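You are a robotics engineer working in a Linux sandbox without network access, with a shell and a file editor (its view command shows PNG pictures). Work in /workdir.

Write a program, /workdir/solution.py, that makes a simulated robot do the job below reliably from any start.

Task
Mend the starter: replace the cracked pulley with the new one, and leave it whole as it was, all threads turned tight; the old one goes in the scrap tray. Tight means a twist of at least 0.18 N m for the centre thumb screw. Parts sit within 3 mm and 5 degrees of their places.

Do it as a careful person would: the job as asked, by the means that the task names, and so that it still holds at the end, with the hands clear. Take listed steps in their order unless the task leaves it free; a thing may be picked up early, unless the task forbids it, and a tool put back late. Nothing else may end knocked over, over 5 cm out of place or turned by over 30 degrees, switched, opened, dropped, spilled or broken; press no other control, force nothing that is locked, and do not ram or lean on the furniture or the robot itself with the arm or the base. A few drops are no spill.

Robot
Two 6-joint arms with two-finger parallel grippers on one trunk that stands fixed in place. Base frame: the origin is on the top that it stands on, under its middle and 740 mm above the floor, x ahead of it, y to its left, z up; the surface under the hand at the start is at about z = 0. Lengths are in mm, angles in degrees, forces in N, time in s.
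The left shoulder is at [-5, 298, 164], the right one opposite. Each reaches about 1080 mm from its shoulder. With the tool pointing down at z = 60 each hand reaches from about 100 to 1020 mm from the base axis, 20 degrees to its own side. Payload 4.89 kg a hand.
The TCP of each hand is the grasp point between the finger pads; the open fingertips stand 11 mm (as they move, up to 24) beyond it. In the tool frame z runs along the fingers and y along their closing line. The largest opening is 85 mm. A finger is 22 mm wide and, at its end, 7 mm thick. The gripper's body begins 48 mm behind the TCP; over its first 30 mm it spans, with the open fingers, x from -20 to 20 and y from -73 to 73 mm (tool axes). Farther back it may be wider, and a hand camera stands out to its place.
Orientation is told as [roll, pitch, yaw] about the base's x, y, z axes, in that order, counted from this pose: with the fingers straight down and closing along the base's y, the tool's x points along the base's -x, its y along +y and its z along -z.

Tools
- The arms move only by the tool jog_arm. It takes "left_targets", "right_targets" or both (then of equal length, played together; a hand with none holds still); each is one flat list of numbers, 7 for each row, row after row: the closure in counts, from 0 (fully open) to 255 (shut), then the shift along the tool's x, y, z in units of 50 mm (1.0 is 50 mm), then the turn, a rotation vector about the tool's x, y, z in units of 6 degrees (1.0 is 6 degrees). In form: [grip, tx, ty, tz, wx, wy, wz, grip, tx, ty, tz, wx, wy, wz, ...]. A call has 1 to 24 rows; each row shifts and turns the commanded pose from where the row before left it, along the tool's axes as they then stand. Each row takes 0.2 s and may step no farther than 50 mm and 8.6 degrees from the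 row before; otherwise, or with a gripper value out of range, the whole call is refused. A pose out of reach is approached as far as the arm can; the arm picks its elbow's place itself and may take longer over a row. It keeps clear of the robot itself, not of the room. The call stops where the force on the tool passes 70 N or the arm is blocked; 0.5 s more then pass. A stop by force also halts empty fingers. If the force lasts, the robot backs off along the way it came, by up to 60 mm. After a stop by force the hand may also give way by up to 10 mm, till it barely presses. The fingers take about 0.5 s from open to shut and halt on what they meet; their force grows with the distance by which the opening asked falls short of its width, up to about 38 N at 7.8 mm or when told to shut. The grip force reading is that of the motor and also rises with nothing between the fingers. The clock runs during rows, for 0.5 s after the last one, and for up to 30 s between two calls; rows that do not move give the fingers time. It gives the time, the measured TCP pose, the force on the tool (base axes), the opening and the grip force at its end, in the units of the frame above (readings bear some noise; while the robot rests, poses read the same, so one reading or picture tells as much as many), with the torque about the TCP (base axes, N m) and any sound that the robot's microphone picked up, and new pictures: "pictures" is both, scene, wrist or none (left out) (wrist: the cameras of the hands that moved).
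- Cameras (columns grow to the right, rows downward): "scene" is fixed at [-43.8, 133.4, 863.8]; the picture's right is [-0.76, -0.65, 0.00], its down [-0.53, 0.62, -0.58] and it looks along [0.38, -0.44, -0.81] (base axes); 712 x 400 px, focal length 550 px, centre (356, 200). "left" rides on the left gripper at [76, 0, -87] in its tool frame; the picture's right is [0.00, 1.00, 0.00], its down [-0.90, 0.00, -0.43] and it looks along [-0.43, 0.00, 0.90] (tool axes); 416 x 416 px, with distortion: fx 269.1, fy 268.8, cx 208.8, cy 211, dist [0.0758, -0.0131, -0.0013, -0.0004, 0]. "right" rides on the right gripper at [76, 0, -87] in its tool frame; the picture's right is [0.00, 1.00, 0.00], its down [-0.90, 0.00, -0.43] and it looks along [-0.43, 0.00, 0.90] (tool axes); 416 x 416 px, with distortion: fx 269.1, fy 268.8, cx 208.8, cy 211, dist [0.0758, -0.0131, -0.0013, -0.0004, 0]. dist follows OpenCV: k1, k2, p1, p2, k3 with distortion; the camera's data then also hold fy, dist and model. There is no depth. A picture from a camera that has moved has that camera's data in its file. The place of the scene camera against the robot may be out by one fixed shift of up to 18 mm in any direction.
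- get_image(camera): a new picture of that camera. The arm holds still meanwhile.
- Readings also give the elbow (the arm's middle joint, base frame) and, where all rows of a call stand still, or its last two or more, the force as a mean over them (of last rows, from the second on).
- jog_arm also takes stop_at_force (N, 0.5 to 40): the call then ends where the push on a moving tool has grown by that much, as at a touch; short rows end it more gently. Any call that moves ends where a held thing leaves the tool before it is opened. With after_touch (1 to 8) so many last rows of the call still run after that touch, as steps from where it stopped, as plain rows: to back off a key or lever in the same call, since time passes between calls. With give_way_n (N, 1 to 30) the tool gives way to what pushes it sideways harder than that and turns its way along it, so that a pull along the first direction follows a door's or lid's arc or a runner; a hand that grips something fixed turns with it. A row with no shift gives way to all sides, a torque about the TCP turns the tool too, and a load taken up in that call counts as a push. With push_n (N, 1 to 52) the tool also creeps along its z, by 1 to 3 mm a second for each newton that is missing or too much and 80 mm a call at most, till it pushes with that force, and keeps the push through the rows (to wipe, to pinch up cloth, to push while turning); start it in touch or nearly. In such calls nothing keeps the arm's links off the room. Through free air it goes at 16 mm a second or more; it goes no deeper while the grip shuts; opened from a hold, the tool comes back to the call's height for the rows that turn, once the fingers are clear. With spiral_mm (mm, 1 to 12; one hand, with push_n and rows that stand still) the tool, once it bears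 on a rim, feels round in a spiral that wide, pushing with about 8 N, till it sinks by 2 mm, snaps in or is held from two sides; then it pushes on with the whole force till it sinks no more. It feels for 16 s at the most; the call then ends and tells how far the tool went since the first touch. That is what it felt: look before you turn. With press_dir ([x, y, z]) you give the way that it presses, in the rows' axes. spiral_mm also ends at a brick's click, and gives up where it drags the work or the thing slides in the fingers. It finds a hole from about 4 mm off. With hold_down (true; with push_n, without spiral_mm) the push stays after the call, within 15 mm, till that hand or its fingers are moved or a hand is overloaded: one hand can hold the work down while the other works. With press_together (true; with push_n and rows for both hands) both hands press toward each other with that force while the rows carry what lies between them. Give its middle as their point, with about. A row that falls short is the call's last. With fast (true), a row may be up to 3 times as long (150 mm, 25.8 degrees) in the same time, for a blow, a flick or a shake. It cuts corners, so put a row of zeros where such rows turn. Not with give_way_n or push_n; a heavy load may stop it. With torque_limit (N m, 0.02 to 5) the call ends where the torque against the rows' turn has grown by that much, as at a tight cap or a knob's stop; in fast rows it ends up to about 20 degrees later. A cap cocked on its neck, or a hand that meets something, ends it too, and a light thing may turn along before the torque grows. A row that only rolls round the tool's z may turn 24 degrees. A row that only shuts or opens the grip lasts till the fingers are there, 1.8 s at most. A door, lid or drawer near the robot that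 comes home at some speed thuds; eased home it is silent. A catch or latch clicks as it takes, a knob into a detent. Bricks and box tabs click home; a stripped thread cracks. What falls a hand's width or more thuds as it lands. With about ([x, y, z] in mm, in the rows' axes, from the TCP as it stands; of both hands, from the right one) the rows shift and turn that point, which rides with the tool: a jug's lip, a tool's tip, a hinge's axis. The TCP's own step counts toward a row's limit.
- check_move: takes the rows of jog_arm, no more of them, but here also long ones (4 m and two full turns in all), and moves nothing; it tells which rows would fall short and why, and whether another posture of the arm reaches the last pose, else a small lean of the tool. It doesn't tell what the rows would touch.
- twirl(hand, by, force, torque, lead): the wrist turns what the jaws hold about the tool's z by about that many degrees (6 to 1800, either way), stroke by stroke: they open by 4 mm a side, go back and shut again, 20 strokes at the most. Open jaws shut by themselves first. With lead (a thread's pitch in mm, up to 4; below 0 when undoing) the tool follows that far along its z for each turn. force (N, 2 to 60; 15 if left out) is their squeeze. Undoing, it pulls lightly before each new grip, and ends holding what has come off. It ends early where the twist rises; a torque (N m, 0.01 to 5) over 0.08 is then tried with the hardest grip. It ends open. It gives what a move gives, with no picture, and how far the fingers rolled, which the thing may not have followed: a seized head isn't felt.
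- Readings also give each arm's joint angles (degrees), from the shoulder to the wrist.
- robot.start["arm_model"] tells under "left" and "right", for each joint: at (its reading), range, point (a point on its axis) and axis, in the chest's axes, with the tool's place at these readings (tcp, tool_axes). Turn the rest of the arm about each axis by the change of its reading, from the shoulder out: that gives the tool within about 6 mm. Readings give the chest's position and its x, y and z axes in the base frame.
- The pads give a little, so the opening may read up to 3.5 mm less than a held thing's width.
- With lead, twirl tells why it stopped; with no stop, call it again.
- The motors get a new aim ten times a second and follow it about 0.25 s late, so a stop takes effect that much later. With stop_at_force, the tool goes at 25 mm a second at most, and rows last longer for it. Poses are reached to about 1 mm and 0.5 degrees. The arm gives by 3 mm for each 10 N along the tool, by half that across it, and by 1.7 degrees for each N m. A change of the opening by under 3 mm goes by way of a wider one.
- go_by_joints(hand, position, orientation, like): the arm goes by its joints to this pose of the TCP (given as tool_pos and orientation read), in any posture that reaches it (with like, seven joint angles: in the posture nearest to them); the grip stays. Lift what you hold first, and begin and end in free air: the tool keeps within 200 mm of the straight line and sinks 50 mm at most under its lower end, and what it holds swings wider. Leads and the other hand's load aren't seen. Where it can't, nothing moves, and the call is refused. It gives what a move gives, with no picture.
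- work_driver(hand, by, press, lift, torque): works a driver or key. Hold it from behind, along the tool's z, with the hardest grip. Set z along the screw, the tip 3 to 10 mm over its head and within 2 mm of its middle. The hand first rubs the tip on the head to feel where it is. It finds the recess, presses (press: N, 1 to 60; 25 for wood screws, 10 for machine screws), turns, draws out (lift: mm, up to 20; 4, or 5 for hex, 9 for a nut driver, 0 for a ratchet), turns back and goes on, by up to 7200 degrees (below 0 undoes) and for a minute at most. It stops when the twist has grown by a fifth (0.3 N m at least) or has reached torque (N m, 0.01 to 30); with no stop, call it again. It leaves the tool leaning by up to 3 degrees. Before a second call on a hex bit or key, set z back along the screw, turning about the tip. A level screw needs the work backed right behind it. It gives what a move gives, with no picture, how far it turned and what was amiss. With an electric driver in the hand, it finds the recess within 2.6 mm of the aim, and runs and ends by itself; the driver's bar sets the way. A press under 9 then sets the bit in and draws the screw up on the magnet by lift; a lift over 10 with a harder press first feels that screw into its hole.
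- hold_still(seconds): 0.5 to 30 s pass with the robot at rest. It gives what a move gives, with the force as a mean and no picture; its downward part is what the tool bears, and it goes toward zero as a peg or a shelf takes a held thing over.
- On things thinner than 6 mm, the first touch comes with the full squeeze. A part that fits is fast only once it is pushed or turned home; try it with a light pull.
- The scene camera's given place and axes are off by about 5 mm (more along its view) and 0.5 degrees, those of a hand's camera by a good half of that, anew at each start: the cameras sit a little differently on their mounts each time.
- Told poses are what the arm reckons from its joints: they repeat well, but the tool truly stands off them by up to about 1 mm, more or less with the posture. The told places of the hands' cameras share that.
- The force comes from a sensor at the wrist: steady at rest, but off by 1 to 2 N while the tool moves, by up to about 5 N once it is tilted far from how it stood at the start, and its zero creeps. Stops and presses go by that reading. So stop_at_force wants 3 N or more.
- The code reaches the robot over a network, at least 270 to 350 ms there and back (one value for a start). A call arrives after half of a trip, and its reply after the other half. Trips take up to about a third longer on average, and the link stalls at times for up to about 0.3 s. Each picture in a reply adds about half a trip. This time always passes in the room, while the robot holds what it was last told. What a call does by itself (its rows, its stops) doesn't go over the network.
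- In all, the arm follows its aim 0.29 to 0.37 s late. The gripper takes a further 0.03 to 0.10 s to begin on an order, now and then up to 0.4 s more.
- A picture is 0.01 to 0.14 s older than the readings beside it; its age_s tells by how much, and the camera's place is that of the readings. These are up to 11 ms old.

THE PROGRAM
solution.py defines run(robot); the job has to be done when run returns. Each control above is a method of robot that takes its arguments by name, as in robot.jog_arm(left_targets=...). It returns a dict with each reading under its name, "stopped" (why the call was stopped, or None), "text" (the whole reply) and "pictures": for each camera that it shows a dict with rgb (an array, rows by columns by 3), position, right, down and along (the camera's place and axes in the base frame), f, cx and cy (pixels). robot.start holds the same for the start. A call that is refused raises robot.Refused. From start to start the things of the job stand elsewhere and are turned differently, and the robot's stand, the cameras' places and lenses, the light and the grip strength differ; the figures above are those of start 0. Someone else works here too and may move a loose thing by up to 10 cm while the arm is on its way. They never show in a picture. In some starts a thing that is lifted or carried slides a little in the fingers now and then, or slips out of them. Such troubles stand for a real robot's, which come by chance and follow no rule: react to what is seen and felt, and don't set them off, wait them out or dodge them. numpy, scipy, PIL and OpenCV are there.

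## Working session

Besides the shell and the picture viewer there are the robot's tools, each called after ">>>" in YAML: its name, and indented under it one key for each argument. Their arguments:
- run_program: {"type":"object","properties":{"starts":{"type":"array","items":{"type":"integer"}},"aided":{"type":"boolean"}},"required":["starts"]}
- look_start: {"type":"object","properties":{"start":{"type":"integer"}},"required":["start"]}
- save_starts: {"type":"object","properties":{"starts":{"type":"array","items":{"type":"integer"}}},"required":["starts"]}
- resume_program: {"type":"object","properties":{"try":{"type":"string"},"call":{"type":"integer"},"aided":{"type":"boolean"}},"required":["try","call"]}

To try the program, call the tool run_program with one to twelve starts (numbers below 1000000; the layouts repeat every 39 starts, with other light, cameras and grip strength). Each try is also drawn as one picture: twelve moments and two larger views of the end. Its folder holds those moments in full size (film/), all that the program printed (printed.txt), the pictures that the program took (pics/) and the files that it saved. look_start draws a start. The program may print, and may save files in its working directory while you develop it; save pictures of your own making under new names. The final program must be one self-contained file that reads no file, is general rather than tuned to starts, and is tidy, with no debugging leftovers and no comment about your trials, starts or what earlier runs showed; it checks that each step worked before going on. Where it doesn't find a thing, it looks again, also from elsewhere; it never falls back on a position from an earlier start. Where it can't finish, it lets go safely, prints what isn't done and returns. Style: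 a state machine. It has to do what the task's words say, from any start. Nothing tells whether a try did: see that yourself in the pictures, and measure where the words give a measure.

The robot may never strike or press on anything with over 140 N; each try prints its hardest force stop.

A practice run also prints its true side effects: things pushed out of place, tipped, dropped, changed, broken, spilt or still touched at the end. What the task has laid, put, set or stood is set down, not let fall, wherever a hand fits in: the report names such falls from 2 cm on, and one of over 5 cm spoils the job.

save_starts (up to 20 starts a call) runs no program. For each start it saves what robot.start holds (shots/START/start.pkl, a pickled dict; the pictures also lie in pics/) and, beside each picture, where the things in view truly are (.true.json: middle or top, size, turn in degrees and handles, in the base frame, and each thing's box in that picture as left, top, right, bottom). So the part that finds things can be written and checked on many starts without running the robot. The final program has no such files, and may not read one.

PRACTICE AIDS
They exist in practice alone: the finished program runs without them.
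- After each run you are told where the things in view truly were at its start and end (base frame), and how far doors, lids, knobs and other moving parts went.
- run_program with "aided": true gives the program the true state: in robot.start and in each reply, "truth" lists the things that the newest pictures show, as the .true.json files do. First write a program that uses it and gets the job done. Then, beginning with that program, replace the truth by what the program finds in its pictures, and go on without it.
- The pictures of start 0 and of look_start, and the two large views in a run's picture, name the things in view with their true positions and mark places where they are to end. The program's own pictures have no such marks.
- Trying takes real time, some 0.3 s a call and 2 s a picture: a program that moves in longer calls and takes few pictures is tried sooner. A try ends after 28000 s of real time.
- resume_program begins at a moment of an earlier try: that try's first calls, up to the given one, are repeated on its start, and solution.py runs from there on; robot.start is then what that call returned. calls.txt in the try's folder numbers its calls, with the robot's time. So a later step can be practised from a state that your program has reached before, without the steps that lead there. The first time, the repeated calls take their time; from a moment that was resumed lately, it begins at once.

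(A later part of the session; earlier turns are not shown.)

>>> run_program:
  starts: [1,4,7,13,14,15,18,19,21,23]
  aided: true

```text
start 1: the program ran to its end; ended at 379 s after 207 calls; force stops 0; side effects: none; picture: runs/022_start1/film.png
truly, at the start (base frame, mm): recoil starter housing middle [305.0, -370.0, 24.0], turned -90.0 degrees; new pulley middle [199.0, -144.0, 16.0], turned -171.0 degrees; starter pawl middle [333.0, -377.0, 39.0], turned -90.0 degrees; starter pawl middle [297.0, -363.0, 39.0], turned 90.0 degrees; friction plate middle [315.0, -370.0, 47.0], turned -90.0 degrees; centre thumb screw middle [315.0, -370.0, 50.0], turned -90.0 degrees; cracked pulley middle [315.0, -370.0, 28.0], turned -90.0 degrees; scrap top [310.0, -590.0, 4.0], turned -90.0 degrees; leaflet middle [572.0, -360.0, 133.0], turned -89.0 degrees; scrap tray middle [310.0, -590.0, 14.0], turned -90.0 degrees; case thumb nut middle [367.0, 25.0, 8.0], turned -90.0 degrees; case thumb nut middle [429.0, 25.0, 8.0], turned -90.0 degrees; screw stand middle [395.0, -180.0, 10.0], turned -90.0 degrees; case thumb nut middle [305.0, 25.0, 8.0], turned -90.0 degrees; grease stopper middle [305.0, 135.0, 17.0], turned -90.0 degrees; gear case cover middle [412.0, 177.0, 22.0], turned -90.0 degrees
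truly, at the end (base frame, mm): recoil starter housing middle [305.0, -370.0, 24.0], turned -90.0 degrees; new pulley middle [316.0, -370.0, 28.0], turned -90.0 degrees; starter pawl middle [285.0, -225.0, 5.0], turned -90.0 degrees; starter pawl middle [348.0, -292.0, 9.0], turned 163.0 degrees; friction plate middle [293.0, -272.0, 10.0], turned -90.0 degrees; centre thumb screw middle [357.0, -220.0, 16.0], turned 129.0 degrees; cracked pulley middle [320.0, -80.0, 16.0], turned -90.0 degrees; scrap top [310.0, -590.0, 4.0], turned -90.0 degrees; screw stand middle [395.0, -180.0, 10.0], turned -90.0 degrees; leaflet middle [572.0, -360.0, 133.0], turned -89.0 degrees; scrap tray middle [310.0, -590.0, 14.0], turned -90.0 degrees; case thumb nut middle [367.0, 25.0, 8.0], turned -90.0 degrees

start 4: the program ran to its end; ended at 525 s after 285 calls; force stops 0; side effects: none; picture: runs/022_start4/film.png
truly, at the start (base frame, mm): recoil starter housing middle [284.0, -379.0, 24.0], turned -69.0 degrees; new pulley middle [258.0, -155.0, 16.0], turned -65.0 degrees; friction plate middle [293.0, -375.0, 47.0], turned -69.0 degrees; centre thumb screw middle [293.0, -375.0, 50.0], turned -69.0 degrees; cracked pulley middle [293.0, -375.0, 28.0], turned -69.0 degrees; scrap top [310.0, -590.0, 4.0], turned -90.0 degrees; screw stand middle [395.0, -180.0, 10.0], turned -90.0 degrees; case thumb nut middle [429.0, 25.0, 8.0], turned -90.0 degrees; leaflet middle [573.0, -382.0, 133.0], turned -99.0 degrees; scrap tray middle [310.0, -590.0, 14.0], turned -90.0 degrees; gear case cover middle [412.0, 177.0, 22.0], turned -90.0 degrees; pin block middle [305.0, 190.0, 7.0], turned -90.0 degrees
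truly, at the end (base frame, mm): recoil starter housing middle [283.0, -379.0, 24.0], turned -70.0 degrees; new pulley middle [130.0, -190.0, 16.0], turned -135.0 degrees; starter pawl middle [375.0, -279.0, 8.0], turned 29.0 degrees; starter pawl middle [269.0, -339.0, 14.0], turned 19.0 degrees; friction plate middle [347.0, -153.0, 7.0], turned -124.0 degrees; cracked pulley middle [328.0, -222.0, 16.0], turned -76.0 degrees; scrap top [310.0, -590.0, 4.0], turned -90.0 degrees; scrap tray middle [310.0, -590.0, 14.0], turned -90.0 degrees; leaflet middle [573.0, -382.0, 133.0], turned -99.0 degrees; case thumb nut middle [429.0, 25.0, 8.0], turned -90.0 degrees

start 7: the program ran to its end; ended at 394 s after 215 calls; force stops 0; side effects: none; picture: runs/022_start7/film.png
truly, at the start (base frame, mm): recoil starter housing middle [305.0, -320.0, 24.0], turned -90.0 degrees; new pulley middle [143.0, -118.0, 16.0], turned 161.0 degrees; friction plate middle [315.0, -320.0, 47.0], turned -90.0 degrees; centre thumb screw middle [315.0, -320.0, 50.0], turned -90.0 degrees; cracked pulley middle [315.0, -320.0, 28.0], turned -90.0 degrees; scrap top [310.0, -540.0, 4.0], turned -90.0 degrees; screw stand middle [395.0, -130.0, 10.0], turned -90.0 degrees; case thumb nut middle [429.0, 75.0, 8.0], turned -90.0 degrees; case thumb nut middle [367.0, 75.0, 8.0], turned -90.0 degrees; case thumb nut middle [305.0, 75.0, 8.0], turned -90.0 degrees; leaflet middle [598.0, -326.0, 133.0], turned -97.0 degrees; scrap tray middle [310.0, -540.0, 14.0], turned -90.0 degrees; gear case cover middle [412.0, 227.0, 22.0], turned -90.0 degrees; pin block middle [305.0, 240.0, 7.0], turned -90.0 degrees
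truly, at the end (base frame, mm): recoil starter housing middle [305.0, -320.0, 24.0], turned -90.0 degrees; new pulley middle [315.0, -320.0, 28.0], turned 90.0 degrees; starter pawl middle [277.0, -117.0, 27.0], turned -73.0 degrees; starter pawl middle [266.0, -102.0, 32.0], turned 66.0 degrees; friction plate middle [303.0, -209.0, 7.0], turned -90.0 degrees; cracked pulley middle [275.0, -105.0, 16.0], turned -90.0 degrees; scrap top [310.0, -540.0, 4.0], turned -90.0 degrees; case thumb nut middle [305.0, 75.0, 8.0], turned -90.0 degrees; case thumb nut middle [367.0, 75.0, 8.0], turned -90.0 degrees; gear case cover middle [412.0, 227.0, 22.0], turned -90.0 degrees; leaflet middle [598.0, -326.0, 133.0], turned -97.0 degrees; scrap tray middle [310.0, -540.0, 14.0], turned -90.0 degrees

start 13: the program ran to its end; ended at 328 s after 196 calls; force stops 1, the hardest at 70 N; side effects: rs pulley is still touched; picture: runs/022_start13/film.png
truly, at the start (base frame, mm): recoil starter housing middle [305.0, -320.0, 24.0], turned -90.0 degrees; new pulley middle [188.0, -153.0, 16.0], turned 143.0 degrees; friction plate middle [315.0, -320.0, 47.0], turned -90.0 degrees; centre thumb screw middle [315.0, -320.0, 50.0], turned -90.0 degrees; cracked pulley middle [315.0, -320.0, 28.0], turned -90.0 degrees; scrap top [310.0, -540.0, 4.0], turned -90.0 degrees; case thumb nut middle [429.0, 75.0, 8.0], turned -90.0 degrees; screw stand middle [395.0, -130.0, 10.0], turned -90.0 degrees; case thumb nut middle [367.0, 75.0, 8.0], turned -90.0 degrees; scrap tray middle [310.0, -540.0, 14.0], turned -90.0 degrees; case thumb nut middle [305.0, 75.0, 8.0], turned -90.0 degrees; gear case cover middle [412.0, 227.0, 22.0], turned -90.0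 degrees; grease stopper middle [305.0, 185.0, 17.0], turned -90.0 degrees; leaflet middle [581.0, -334.0, 133.0], turned -97.0 degrees; pin block middle [305.0, 240.0, 7.0], turned -90.0 degrees
truly, at the end (base frame, mm): recoil starter housing middle [306.0, -321.0, 24.0], turned -91.0 degrees; new pulley middle [315.0, -321.0, 88.0], turned -151.0 degrees; cracked pulley middle [315.0, -321.0, 28.0], turned -92.0 degrees; scrap top [310.0, -540.0, 4.0], turned -90.0 degrees; screw stand middle [395.0, -130.0, 10.0], turned -90.0 degrees; scrap tray middle [310.0, -540.0, 14.0], turned -90.0 degrees; leaflet middle [581.0, -334.0, 133.0], turned -97.0 degrees; case thumb nut middle [305.0, 75.0, 8.0], turned -90.0 degrees; case thumb nut middle [367.0, 75.0, 8.0], turned -90.0 degrees; case thumb nut middle [429.0, 75.0, 8.0], turned -90.0 degrees

start 14: the program ran to its end; ended at 270 s after 149 calls; force stops 0; side effects: rs cracked is still touched; picture: runs/022_start14/film.png
truly, at the start (base frame, mm): recoil starter housing middle [305.0, -370.0, 24.0], turned -90.0 degrees; new pulley middle [256.0, -149.0, 16.0], turned -144.0 degrees; starter pawl middle [333.0, -377.0, 39.0], turned -90.0 degrees; friction plate middle [315.0, -370.0, 47.0], turned -90.0 degrees; centre thumb screw middle [315.0, -370.0, 50.0], turned -90.0 degrees; cracked pulley middle [315.0, -370.0, 28.0], turned -90.0 degrees; scrap top [310.0, -590.0, 4.0], turned -90.0 degrees; case thumb nut middle [429.0, 25.0, 8.0], turned -90.0 degrees; case thumb nut middle [367.0, 25.0, 8.0], turned -90.0 degrees; screw stand middle [395.0, -180.0, 10.0], turned -90.0 degrees; scrap tray middle [310.0, -590.0, 14.0], turned -90.0 degrees; leaflet middle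 [625.0, -391.0, 133.0], turned -90.0 degrees; gear case cover middle [412.0, 177.0, 22.0], turned -90.0 degrees; pin block middle [305.0, 190.0, 7.0], turned -90.0 degrees
truly, at the end (base frame, mm): recoil starter housing middle [190.0, -25.0, 54.0], turned -90.0 degrees; new pulley middle [256.0, -149.0, 16.0], turned -144.0 degrees; starter pawl middle [218.0, -32.0, 76.0], turned -90.0 degrees; friction plate middle [200.0, -25.0, 83.0], turned -90.0 degrees; centre thumb screw middle [200.0, -25.0, 86.0], turned -139.0 degrees; cracked pulley middle [200.0, -25.0, 65.0], turned -91.0 degrees; scrap top [310.0, -590.0, 4.0], turned -90.0 degrees; case thumb nut middle [305.0, 25.0, 8.0], turned -90.0 degrees; case thumb nut middle [367.0, 25.0, 8.0], turned -90.0 degrees; grease stopper middle [305.0, 135.0, 17.0], turned -90.0 degrees; pin block middle [305.0, 190.0, 7.0], turned -90.0 degrees; screw stand middle [395.0, -180.0, 10.0], turned -90.0 degrees; gear case cover middle [412.0, 177.0, 22.0], turned -90.0 degrees

start 15: the program ran to its end; ended at 379 s after 220 calls; force stops 0; side effects: none; picture: runs/022_start15/film.png
truly, at the start (base frame, mm): recoil starter housing middle [255.0, -370.0, 24.0], turned -90.0 degrees; new pulley middle [112.0, -147.0, 16.0], turned 60.0 degrees; friction plate middle [265.0, -370.0, 47.0], turned -90.0 degrees; centre thumb screw middle [265.0, -370.0, 50.0], turned -90.0 degrees; cracked pulley middle [265.0, -370.0, 28.0], turned -90.0 degrees; scrap top [260.0, -590.0, 4.0], turned -90.0 degrees; case thumb nut middle [379.0, 25.0, 8.0], turned -90.0 degrees; screw stand middle [345.0, -180.0, 10.0], turned -90.0 degrees; gear case cover middle [362.0, 177.0, 22.0], turned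 -90.0 degrees; scrap tray middle [260.0, -590.0, 14.0], turned -90.0 degrees
truly, at the end (base frame, mm): recoil starter housing middle [255.0, -370.0, 24.0], turned -90.0 degrees; new pulley middle [134.0, -179.0, 16.0], turned 64.0 degrees; starter pawl middle [252.0, -293.0, 8.0], turned 23.0 degrees; starter pawl middle [266.0, -254.0, 14.0], turned 179.0 degrees; friction plate middle [255.0, -256.0, 7.0], turned -90.0 degrees; cracked pulley middle [236.0, -161.0, 16.0], turned -90.0 degrees; scrap top [260.0, -590.0, 4.0], turned -90.0 degrees; screw stand middle [345.0, -180.0, 10.0], turned -90.0 degrees; scrap tray middle [260.0, -590.0, 14.0], turned -90.0 degrees; leaflet middle [538.0, -504.0, 133.0], turned -98.0 degrees

start 18: the program ran to its end; ended at 379 s after 217 calls; force stops 0; side effects: rs pulley is still touched; picture: runs/022_start18/film.png
truly, at the start (base frame, mm): recoil starter housing middle [305.0, -320.0, 24.0], turned -90.0 degrees; new pulley middle [177.0, -103.0, 16.0], turned 152.0 degrees; starter pawl middle [297.0, -313.0, 39.0], turned 90.0 degrees; friction plate middle [315.0, -320.0, 47.0], turned -90.0 degrees; centre thumb screw middle [315.0, -320.0, 50.0], turned -90.0 degrees; cracked pulley middle [315.0, -320.0, 28.0], turned -90.0 degrees; scrap top [310.0, -540.0, 4.0], turned -90.0 degrees; leaflet middle [593.0, -384.0, 133.0], turned -100.0 degrees; scrap tray middle [310.0, -540.0, 14.0], turned -90.0 degrees; screw stand middle [395.0, -130.0, 10.0], turned -90.0 degrees; case thumb nut middle [367.0, 75.0, 8.0], turned -90.0 degrees; case thumb nut middle [429.0, 75.0, 8.0], turned -90.0 degrees; case thumb nut middle [305.0, 75.0, 8.0], turned -90.0 degrees; grease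 stopper middle [305.0, 185.0, 17.0], turned -90.0 degrees; gear case cover middle [412.0, 227.0, 22.0], turned -90.0 degrees; pin block middle [305.0, 240.0, 7.0], turned -90.0 degrees
truly, at the end (base frame, mm): recoil starter housing middle [227.0, 14.0, 21.0], turned -89.0 degrees; new pulley middle [240.0, 7.0, 85.0], turned -150.0 degrees; centre thumb screw middle [237.0, 14.0, 53.0], turned -140.0 degrees; cracked pulley middle [236.0, 14.0, 25.0], turned -88.0 degrees; scrap top [310.0, -540.0, 4.0], turned -90.0 degrees; case thumb nut middle [367.0, 75.0, 8.0], turned -90.0 degrees; grease stopper middle [305.0, 185.0, 17.0], turned -90.0 degrees; case thumb nut middle [429.0, 75.0, 8.0], turned -90.0 degrees; screw stand middle [395.0, -130.0, 10.0], turned -90.0 degrees; pin block middle [305.0, 240.0, 7.0], turned -90.0 degrees; gear case cover middle [412.0, 227.0, 22.0], turned -90.0 degrees

start 19: the program ran to its end; ended at 396 s after 225 calls; force stops 0; side effects: none; picture: runs/022_start19/film.png
truly, at the start (base frame, mm): recoil starter housing middle [303.0, -355.0, 24.0], turned -100.0 degrees; new pulley middle [253.0, -63.0, 16.0], turned 173.0 degrees; friction plate middle [313.0, -357.0, 47.0], turned -100.0 degrees; centre thumb screw middle [313.0, -357.0, 50.0], turned -100.0 degrees; cracked pulley middle [313.0, -357.0, 28.0], turned -100.0 degrees; scrap top [310.0, -590.0, 4.0], turned -90.0 degrees; scrap tray middle [310.0, -590.0, 14.0], turned -90.0 degrees; case thumb nut middle [367.0, 25.0, 8.0], turned -90.0 degrees; case thumb nut middle [429.0, 25.0, 8.0], turned -90.0 degrees; screw stand middle [395.0, -180.0, 10.0], turned -90.0 degrees; case thumb nut middle [305.0, 25.0, 8.0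], turned -90.0 degrees; leaflet middle [587.0, -309.0, 133.0], turned -100.0 degrees; grease stopper middle [305.0, 135.0, 17.0], turned -90.0 degrees; gear case cover middle [412.0, 177.0, 22.0], turned -90.0 degrees; dowel pin middle [305.0, 190.0, 16.0], turned -90.0 degrees; pin block middle [305.0, 190.0, 7.0], turned -90.0 degrees
truly, at the end (base frame, mm): recoil starter housing middle [302.0, -354.0, 24.0], turned -100.0 degrees; new pulley middle [312.0, -356.0, 28.0], turned 83.0 degrees; starter pawl middle [379.0, -404.0, 9.0], turned -34.0 degrees; starter pawl middle [336.0, -321.0, 30.0], turned -45.0 degrees; friction plate middle [240.0, -215.0, 7.0], turned -103.0 degrees; centre thumb screw middle [296.0, -265.0, 18.0], turned -58.0 degrees; cracked pulley middle [385.0, -60.0, 16.0], turned -105.0 degrees; scrap top [310.0, -590.0, 4.0], turned -90.0 degrees; screw stand middle [395.0, -180.0, 10.0], turned -90.0 degrees; leaflet middle [587.0, -309.0, 133.0], turned -100.0 degrees; scrap tray middle [310.0, -590.0, 14.0], turned -90.0 degrees; case thumb nut middle [305.0, 25.0, 8.0], turned -90.0 degrees; case thumb nut middle [367.0, 25.0, 8.0], turned -90.0 degrees; case thumb nut middle [429.0, 25.0, 8.0], turned -90.0 degrees

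start 21: the program ran to its end; ended at 401 s after 234 calls; force stops 0; side effects: none; picture: runs/022_start21/film.png
truly, at the start (base frame, mm): recoil starter housing middle [305.0, -320.0, 24.0], turned -90.0 degrees; new pulley middle [199.0, -113.0, 16.0], turned 137.0 degrees; friction plate middle [315.0, -320.0, 47.0], turned -90.0 degrees; centre thumb screw middle [315.0, -320.0, 50.0], turned -90.0 degrees; cracked pulley middle [315.0, -320.0, 28.0], turned -90.0 degrees; scrap top [310.0, -540.0, 4.0], turned -90.0 degrees; screw stand middle [395.0, -130.0, 10.0], turned -90.0 degrees; case thumb nut middle [429.0, 75.0, 8.0], turned -90.0 degrees; leaflet middle [570.0, -364.0, 133.0], turned -96.0 degrees; case thumb nut middle [367.0, 75.0, 8.0], turned -90.0 degrees; case thumb nut middle [305.0, 75.0, 8.0], turned -90.0 degrees; scrap tray middle [310.0, -540.0, 14.0], turned -90.0 degrees; gear case cover middle [412.0, 227.0, 22.0], turned -90.0 degrees
truly, at the end (base frame, mm): recoil starter housing middle [305.0, -321.0, 24.0], turned -90.0 degrees; new pulley middle [199.0, -119.0, 16.0], turned 136.0 degrees; starter pawl middle [332.0, -329.0, 39.0], turned -92.0 degrees; starter pawl middle [296.0, -315.0, 39.0], turned 97.0 degrees; friction plate middle [299.0, -204.0, 7.0], turned -90.0 degrees; centre thumb screw middle [405.0, -126.0, 27.0], turned -137.0 degrees; cracked pulley middle [315.0, -321.0, 28.0], turned -91.0 degrees; scrap top [310.0, -540.0, 4.0], turned -90.0 degrees; leaflet middle [570.0, -364.0, 133.0], turned -96.0 degrees; screw stand middle [395.0, -130.0, 10.0], turned -90.0 degrees

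start 23: the program ran to its end; ended at 391 s after 220 calls; force stops 0; side effects: none; picture: runs/022_start23/film.png
truly, at the start (base frame, mm): recoil starter housing middle [305.0, -320.0, 24.0], turned -90.0 degrees; new pulley middle [156.0, -158.0, 16.0], turned 66.0 degrees; starter pawl middle [332.0, -327.0, 39.0], turned -90.0 degrees; starter pawl middle [297.0, -313.0, 39.0], turned 90.0 degrees; friction plate middle [315.0, -320.0, 47.0], turned -90.0 degrees; centre thumb screw middle [315.0, -320.0, 50.0], turned -90.0 degrees; cracked pulley middle [315.0, -320.0, 28.0], turned -90.0 degrees; scrap top [310.0, -540.0, 4.0], turned -90.0 degrees; screw stand middle [395.0, -130.0, 10.0], turned -90.0 degrees; case thumb nut middle [429.0, 75.0, 8.0], turned -90.0 degrees; case thumb nut middle [367.0, 75.0, 8.0], turned -90.0 degrees; case thumb nut middle [305.0, 75.0, 8.0], turned -90.0 degrees; scrap tray middle [310.0, -540.0, 14.0], turned -90.0 degrees; leaflet middle [572.0, -368.0, 133.0], turned -83.0 degrees; gear case cover middle [412.0, 227.0, 22.0], turned -90.0 degrees
truly, at the end (base frame, mm): recoil starter housing middle [288.0, -355.0, 24.0], turned -89.0 degrees; new pulley middle [314.0, -361.0, 52.0], turned 35.0 degrees; starter pawl middle [333.0, -324.0, 12.0], turned -55.0 degrees; starter pawl middle [256.0, -141.0, 29.0], turned 45.0 degrees; friction plate middle [300.0, -272.0, 10.0], turned -111.0 degrees; centre thumb screw middle [389.0, -137.0, 36.0], turned -135.0 degrees; cracked pulley middle [275.0, -155.0, 16.0], turned -89.0 degrees; scrap top [310.0, -540.0, 4.0], turned -90.0 degrees; screw stand middle [395.0, -130.0, 10.0], turned -90.0 degrees; leaflet middle [572.0, -368.0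, 133.0], turned -83.0 degrees; scrap tray middle [310.0, -540.0, 14.0], turned -90.0 degrees; gear case cover middle [412.0, 227.0, 22.0], turned -90.0 degrees
```

```bash
cd /workdir && ls && cat build.sh && wc -l src/* && cat src/a_head.py src/b_models.py
```

```text
build.sh
cal1.py
cal12.pkl
col.py
dry.py
e1.py
e10.py
e11.py
e12.py
e13.py
e2.py
e3.py
e4.py
e5.py
e6.py
e7.py
e8.py
e9.py
fix11.npy
lib.py
mk.sh
mosaic.py
mount11.npy
o1.py
o2.py
pics
pm.py
runs
s.py
shots
solution.py
src
src_019
start0
summ.py
t1.py
t2.py
t3.py
t4.py
t5.py
t6.py
t7.py
u.py
v
vis.py
x1.py
x2.py
x3.py
#!/bin/bash
cd /workdir
cat src/[a-h]_*.py > solution.py
if [ "$1" != final ]; then cat src/z_dev.py >> solution.py; for f in "$@"; do cat src/$f.py >> solution.py; done; fi
wc -l solution.py
   86 src/a_head.py
  134 src/b_models.py
  243 src/c_vision.py
  189 src/d_arm.py
  100 src/e_room.py
  414 src/f_skills.py
  255 src/g_job.py
   33 src/x_exp.py
   21 src/y_drop.py
   77 src/z_dev.py
 1552 total
"""Mend the recoil starter: swap the cracked pulley for the new one and close it up again.

The left arm does the work on the starter, the right arm takes the old pulley to the scrap tray.
Everything is found by fitting the parts' outlines to the pictures of the hand cameras.
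Lengths are in mm, angles in degrees, forces in N.
"""
import math
import re
from collections import Counter
from contextlib import suppress
from dataclasses import dataclass
from itertools import islice, product

import cv2
import numpy as np
from scipy.ndimage import gaussian_filter1d, maximum_filter1d
from scipy.spatial.transform import Rotation


class Trouble(Exception):
    """A step has not worked and cannot be put right where it happened."""


class OutOfReach(Trouble):
    """This arm cannot get at a thing."""


# ---------------------------------------------------------------- geometry

def pose(position=(0, 0, 0), yaw=0.0):
    """The 4 x 4 pose of something upright."""
    out = np.eye(4)
    out[:3, :3] = Rotation.from_euler('z', yaw, degrees=True).as_matrix()
    out[:3, 3] = position
    return out


def nudged(frame, change):
    """A pose shifted along, and turned about, its own axes."""
    step = np.eye(4)
    step[:3, :3] = Rotation.from_rotvec(np.radians(change[3:6])).as_matrix()
    step[:3, 3] = change[:3]
    return frame @ step


def change_between(frame, other):
    """The nudge that takes one pose to another."""
    step = np.linalg.inv(frame) @ other
    return np.array([*step[:3, 3], *np.degrees(Rotation.from_matrix(step[:3, :3]).as_rotvec())])


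def carried_by(frame, points):
    return np.asarray(points, float) @ frame[:3, :3].T + frame[:3, 3]


def yaw_of(frame):
    return math.degrees(math.atan2(frame[1, 0] - frame[0, 1], frame[0, 0] + frame[1, 1]))


def tilt_of(frame):
    return math.degrees(math.acos(min(1.0, frame[2, 2])))


def wrapped(angle, period=360.0):
    return (angle + period / 2) % period - period / 2


def heading(angle):
    return np.array([math.cos(math.radians(angle)), math.sin(math.radians(angle)), 0.0])


def gap(a, b):
    """The level distance between two points."""
    return math.hypot(a[0] - b[0], a[1] - b[1])


def taut_line(x, y):
    """The indices of the points on which a string rests that is stretched over them all."""
    corners = []
    for i in range(len(x)):
        while len(corners) > 1 and y[corners[-1]] <= np.interp(x[corners[-1]], x[[corners[-2], i]], y[[corners[-2], i]]) + 1e-6:
            corners.pop()
        corners.append(i)
    return corners


# ---------------------------------------------------------------- the parts

# Colours are measured against the bench's own colour.  An edge is known by the mix of
# red, green and blue in which the material stands out from what lies beside it.
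BLUE, RED, BROWN, BRASS = (-1, 0, 1), (1, -1, 0), (1, 0, -1), (1, 0, -0.6)
WHITE, LIGHT = (0.6, 0, 0.4), (0.4, 0.4, 0.2)
GLOSSY = (0.45, 0.45, 0.1)      # may be lighter or darker than its background

# An edge shows always, only where its wall faces the camera, or only where it faces away.
ALWAYS, FACING, AVERTED = 0, 1, -1


def edge_rows(points, normals, colour, shows):
    """One row for each sample of an edge: point, normal out of the material, colour, showing, gloss."""
    return np.hstack([points, normals, np.tile([*colour, shows, colour is GLOSSY], (len(points), 1))])


def arc(radius, z, colour, shows=ALWAYS, centre=(0, 0), span=(0, 360), hole=False):
    length = math.radians(span[1] - span[0]) * radius
    count = max(4, round(4.5 * math.sqrt(length * (span[1] - span[0]) / 360)))
    normals = np.array([heading(span[0] + (i + 0.5) / count * (span[1] - span[0])) for i in range(count)])
    return edge_rows(normals * radius + [centre[0], centre[1], z], -normals if hole else normals, colour, shows)


def sides(corners, z, colour, shows=ALWAYS, spacing=1.5):
    """Straight edges from corner to corner, the material being on their left."""
    rows = []
    for a, b in zip(np.array(corners[:-1], float), np.array(corners[1:], float)):
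        length = np.linalg.norm(b - a)
        along = (b - a) / length
        steps = np.linspace(0.6 * spacing, length - 0.6 * spacing, max(2, round(length / spacing)))
        points = np.column_stack([a + steps[:, None] * along, np.full(len(steps), z)])
        rows.append(edge_rows(points, np.tile([along[1], -along[0], 0], (len(steps), 1)), colour, shows))
    return np.vstack(rows)


def box(x, y):
    return [(x, y), (-x, y), (-x, -y), (x, -y), (x, y)]


@dataclass
class Grip:
    point: tuple        # midway between the places that the pads touch, in the part's frame
    depth: float        # how far the fingertips go below that point
    turns: tuple        # the hand's possible yaws against the part
    width: float
    opening: float      # before and after
    squeeze: float      # the opening asked while holding


@dataclass(eq=False)
class Part:
    """A thing of the job.  Its frame is at its foot, on its axis (a pawl's: on its hole)."""
    name: str
    edges: np.ndarray
    hue: str            # its colour class
    patch: tuple        # height, radius on which the hue is found, radius on which it is not
    period: float       # the turn after which it looks the same; 0 if round
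    body: tuple         # (height, radius) of discs that together hide what it hides
    grip: Grip = None
    middle: tuple = (0, 0)

    @property
    def radius(self):
        return max(radius for _, radius in self.body) + math.hypot(*self.middle)

    @property
    def height(self):
        return self.body[-1][0]


def housing_edges():
    """The rim and the three lugs; the shaft's wings lie along x."""
    rows = []
    for angle in (-90, 30, 150):
        lug = 68.05 * heading(angle)
        rows += [arc(58.1, 22, BLUE, AVERTED, span=(angle + 12, angle + 108)),
                 arc(8.1, 22, BLUE, AVERTED, lug, (angle - 110, angle + 110)),
                 arc(2.55, 22, BLUE, ALWAYS, lug, hole=True)]
    return np.vstack(rows)


def pulley_edges(colour):
    """The flange, and the bore with its slot along x."""
    rows = [arc(48, 13.1, colour, AVERTED, span=(a, a + 90)) for a in (0, 90, 180, 270)]
    for s in (1, -1):
        slot = s * np.array([(7.4, 3.05), (12.55, 3.05), (12.55, -3.05), (7.4, -3.05)])
        rows += [sides(slot, 22, LIGHT, spacing=1.0), arc(7.5, 22, LIGHT, span=(s * 90 - 55, s * 90 + 55), hole=True)]
    return np.vstack(rows)


def pawl_edges():
    outline = [(0, -6.15), (8.05, -5.63), (17.15, -8.92), (20, -5.9), (13.05, 2.57), (1.18, 5.85)]
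    return np.vstack([sides(outline, 10, RED, AVERTED), arc(6, 10, RED, AVERTED, span=(80, 270)),
                      arc(2.8, 10.3, RED, hole=True)])


def plate_edges():
    return np.vstack([*(arc(25.1, z, BRASS, shows, span=(a, a + 180)) for z, shows in ((14, AVERTED), (5.3, FACING)) for a in (0, 180)),
                      arc(3.7, 7, LIGHT, hole=True)])


def screw_edges():
    return np.vstack([arc(12.5, z, GLOSSY, shows, span=(a, a + 90))
                      for z, shows in ((31, AVERTED), (23, FACING)) for a in (0, 90, 180, 270)])


def stand_edges():
    return np.vstack([sides(box(30, 22), 20, BROWN, AVERTED, 3), arc(3.5, 20, LIGHT, hole=True)])


ANY_WAY = tuple(range(-180, 180, 15))
HUB_GRIP = Grip((0, 0, 19), 4, ANY_WAY, 57, 72, 49)
PULLEY_BODY = ((0, 48), (13, 48), (22, 29), (32, 22))

HOUSING = Part('housing', housing_edges(), 'blue', (22, 56, 85), 120, ((22, 76), (42, 9)))
NEW_PULLEY = Part('new pulley', pulley_edges(WHITE), 'white', (13, 40, 62), 180, PULLEY_BODY, HUB_GRIP)
OLD_PULLEY = Part('cracked pulley', pulley_edges(BROWN), 'brown', (13, 40, 62), 180, PULLEY_BODY, HUB_GRIP)
PAWL = Part('pawl', pawl_edges(), 'red', (8, 3, 19), 360, ((0, 13), (10, 13)),
            Grip((7, -2, 6.2), 4, (-106, 74), 26.5, 38, 21.5), (7, -2))
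PLATE = Part('friction plate', plate_edges(), 'brass', (12, 19, 36), 0, ((5, 25), (14, 25)), Grip((0, 0, 9.7), 4.5, ANY_WAY, 50, 64, 43))
SCREW = Part('thumb screw', screw_edges(), 'black', (27, 7, 24), 0, ((0, 3), (6, 3), (12, 6), (23, 13), (31, 13)),
             Grip((0, 0, 27), 10.8, ANY_WAY, 26, 36, 19))
STAND = Part('screw stand', stand_edges(), 'brown', (20, 15, 50), 180, ((20, 38),))
TRAY = Part('scrap tray', np.vstack([sides(box(75, 75), 28, RED, AVERTED, 8), sides(box(75, 75), 0, RED, FACING, 8)]), 'red', (16, 62, 120), 90, ((28, 106),))

MAT_TOP = 3.0
PULLEY_SEAT, PLATE_SEAT = 9.0, 37.0     # heights over the housing's foot
SCREW_HOME, THREAD_START = 32.0, 38.0
THREAD_PITCH = 1.0
FULL_TRAVEL = 360 * (THREAD_START - SCREW_HOME) / THREAD_PITCH
PINS = (pose((0, 19, 22), 0), pose((0, -19, 22), 180))      # where the pawls sit on a pulley
```

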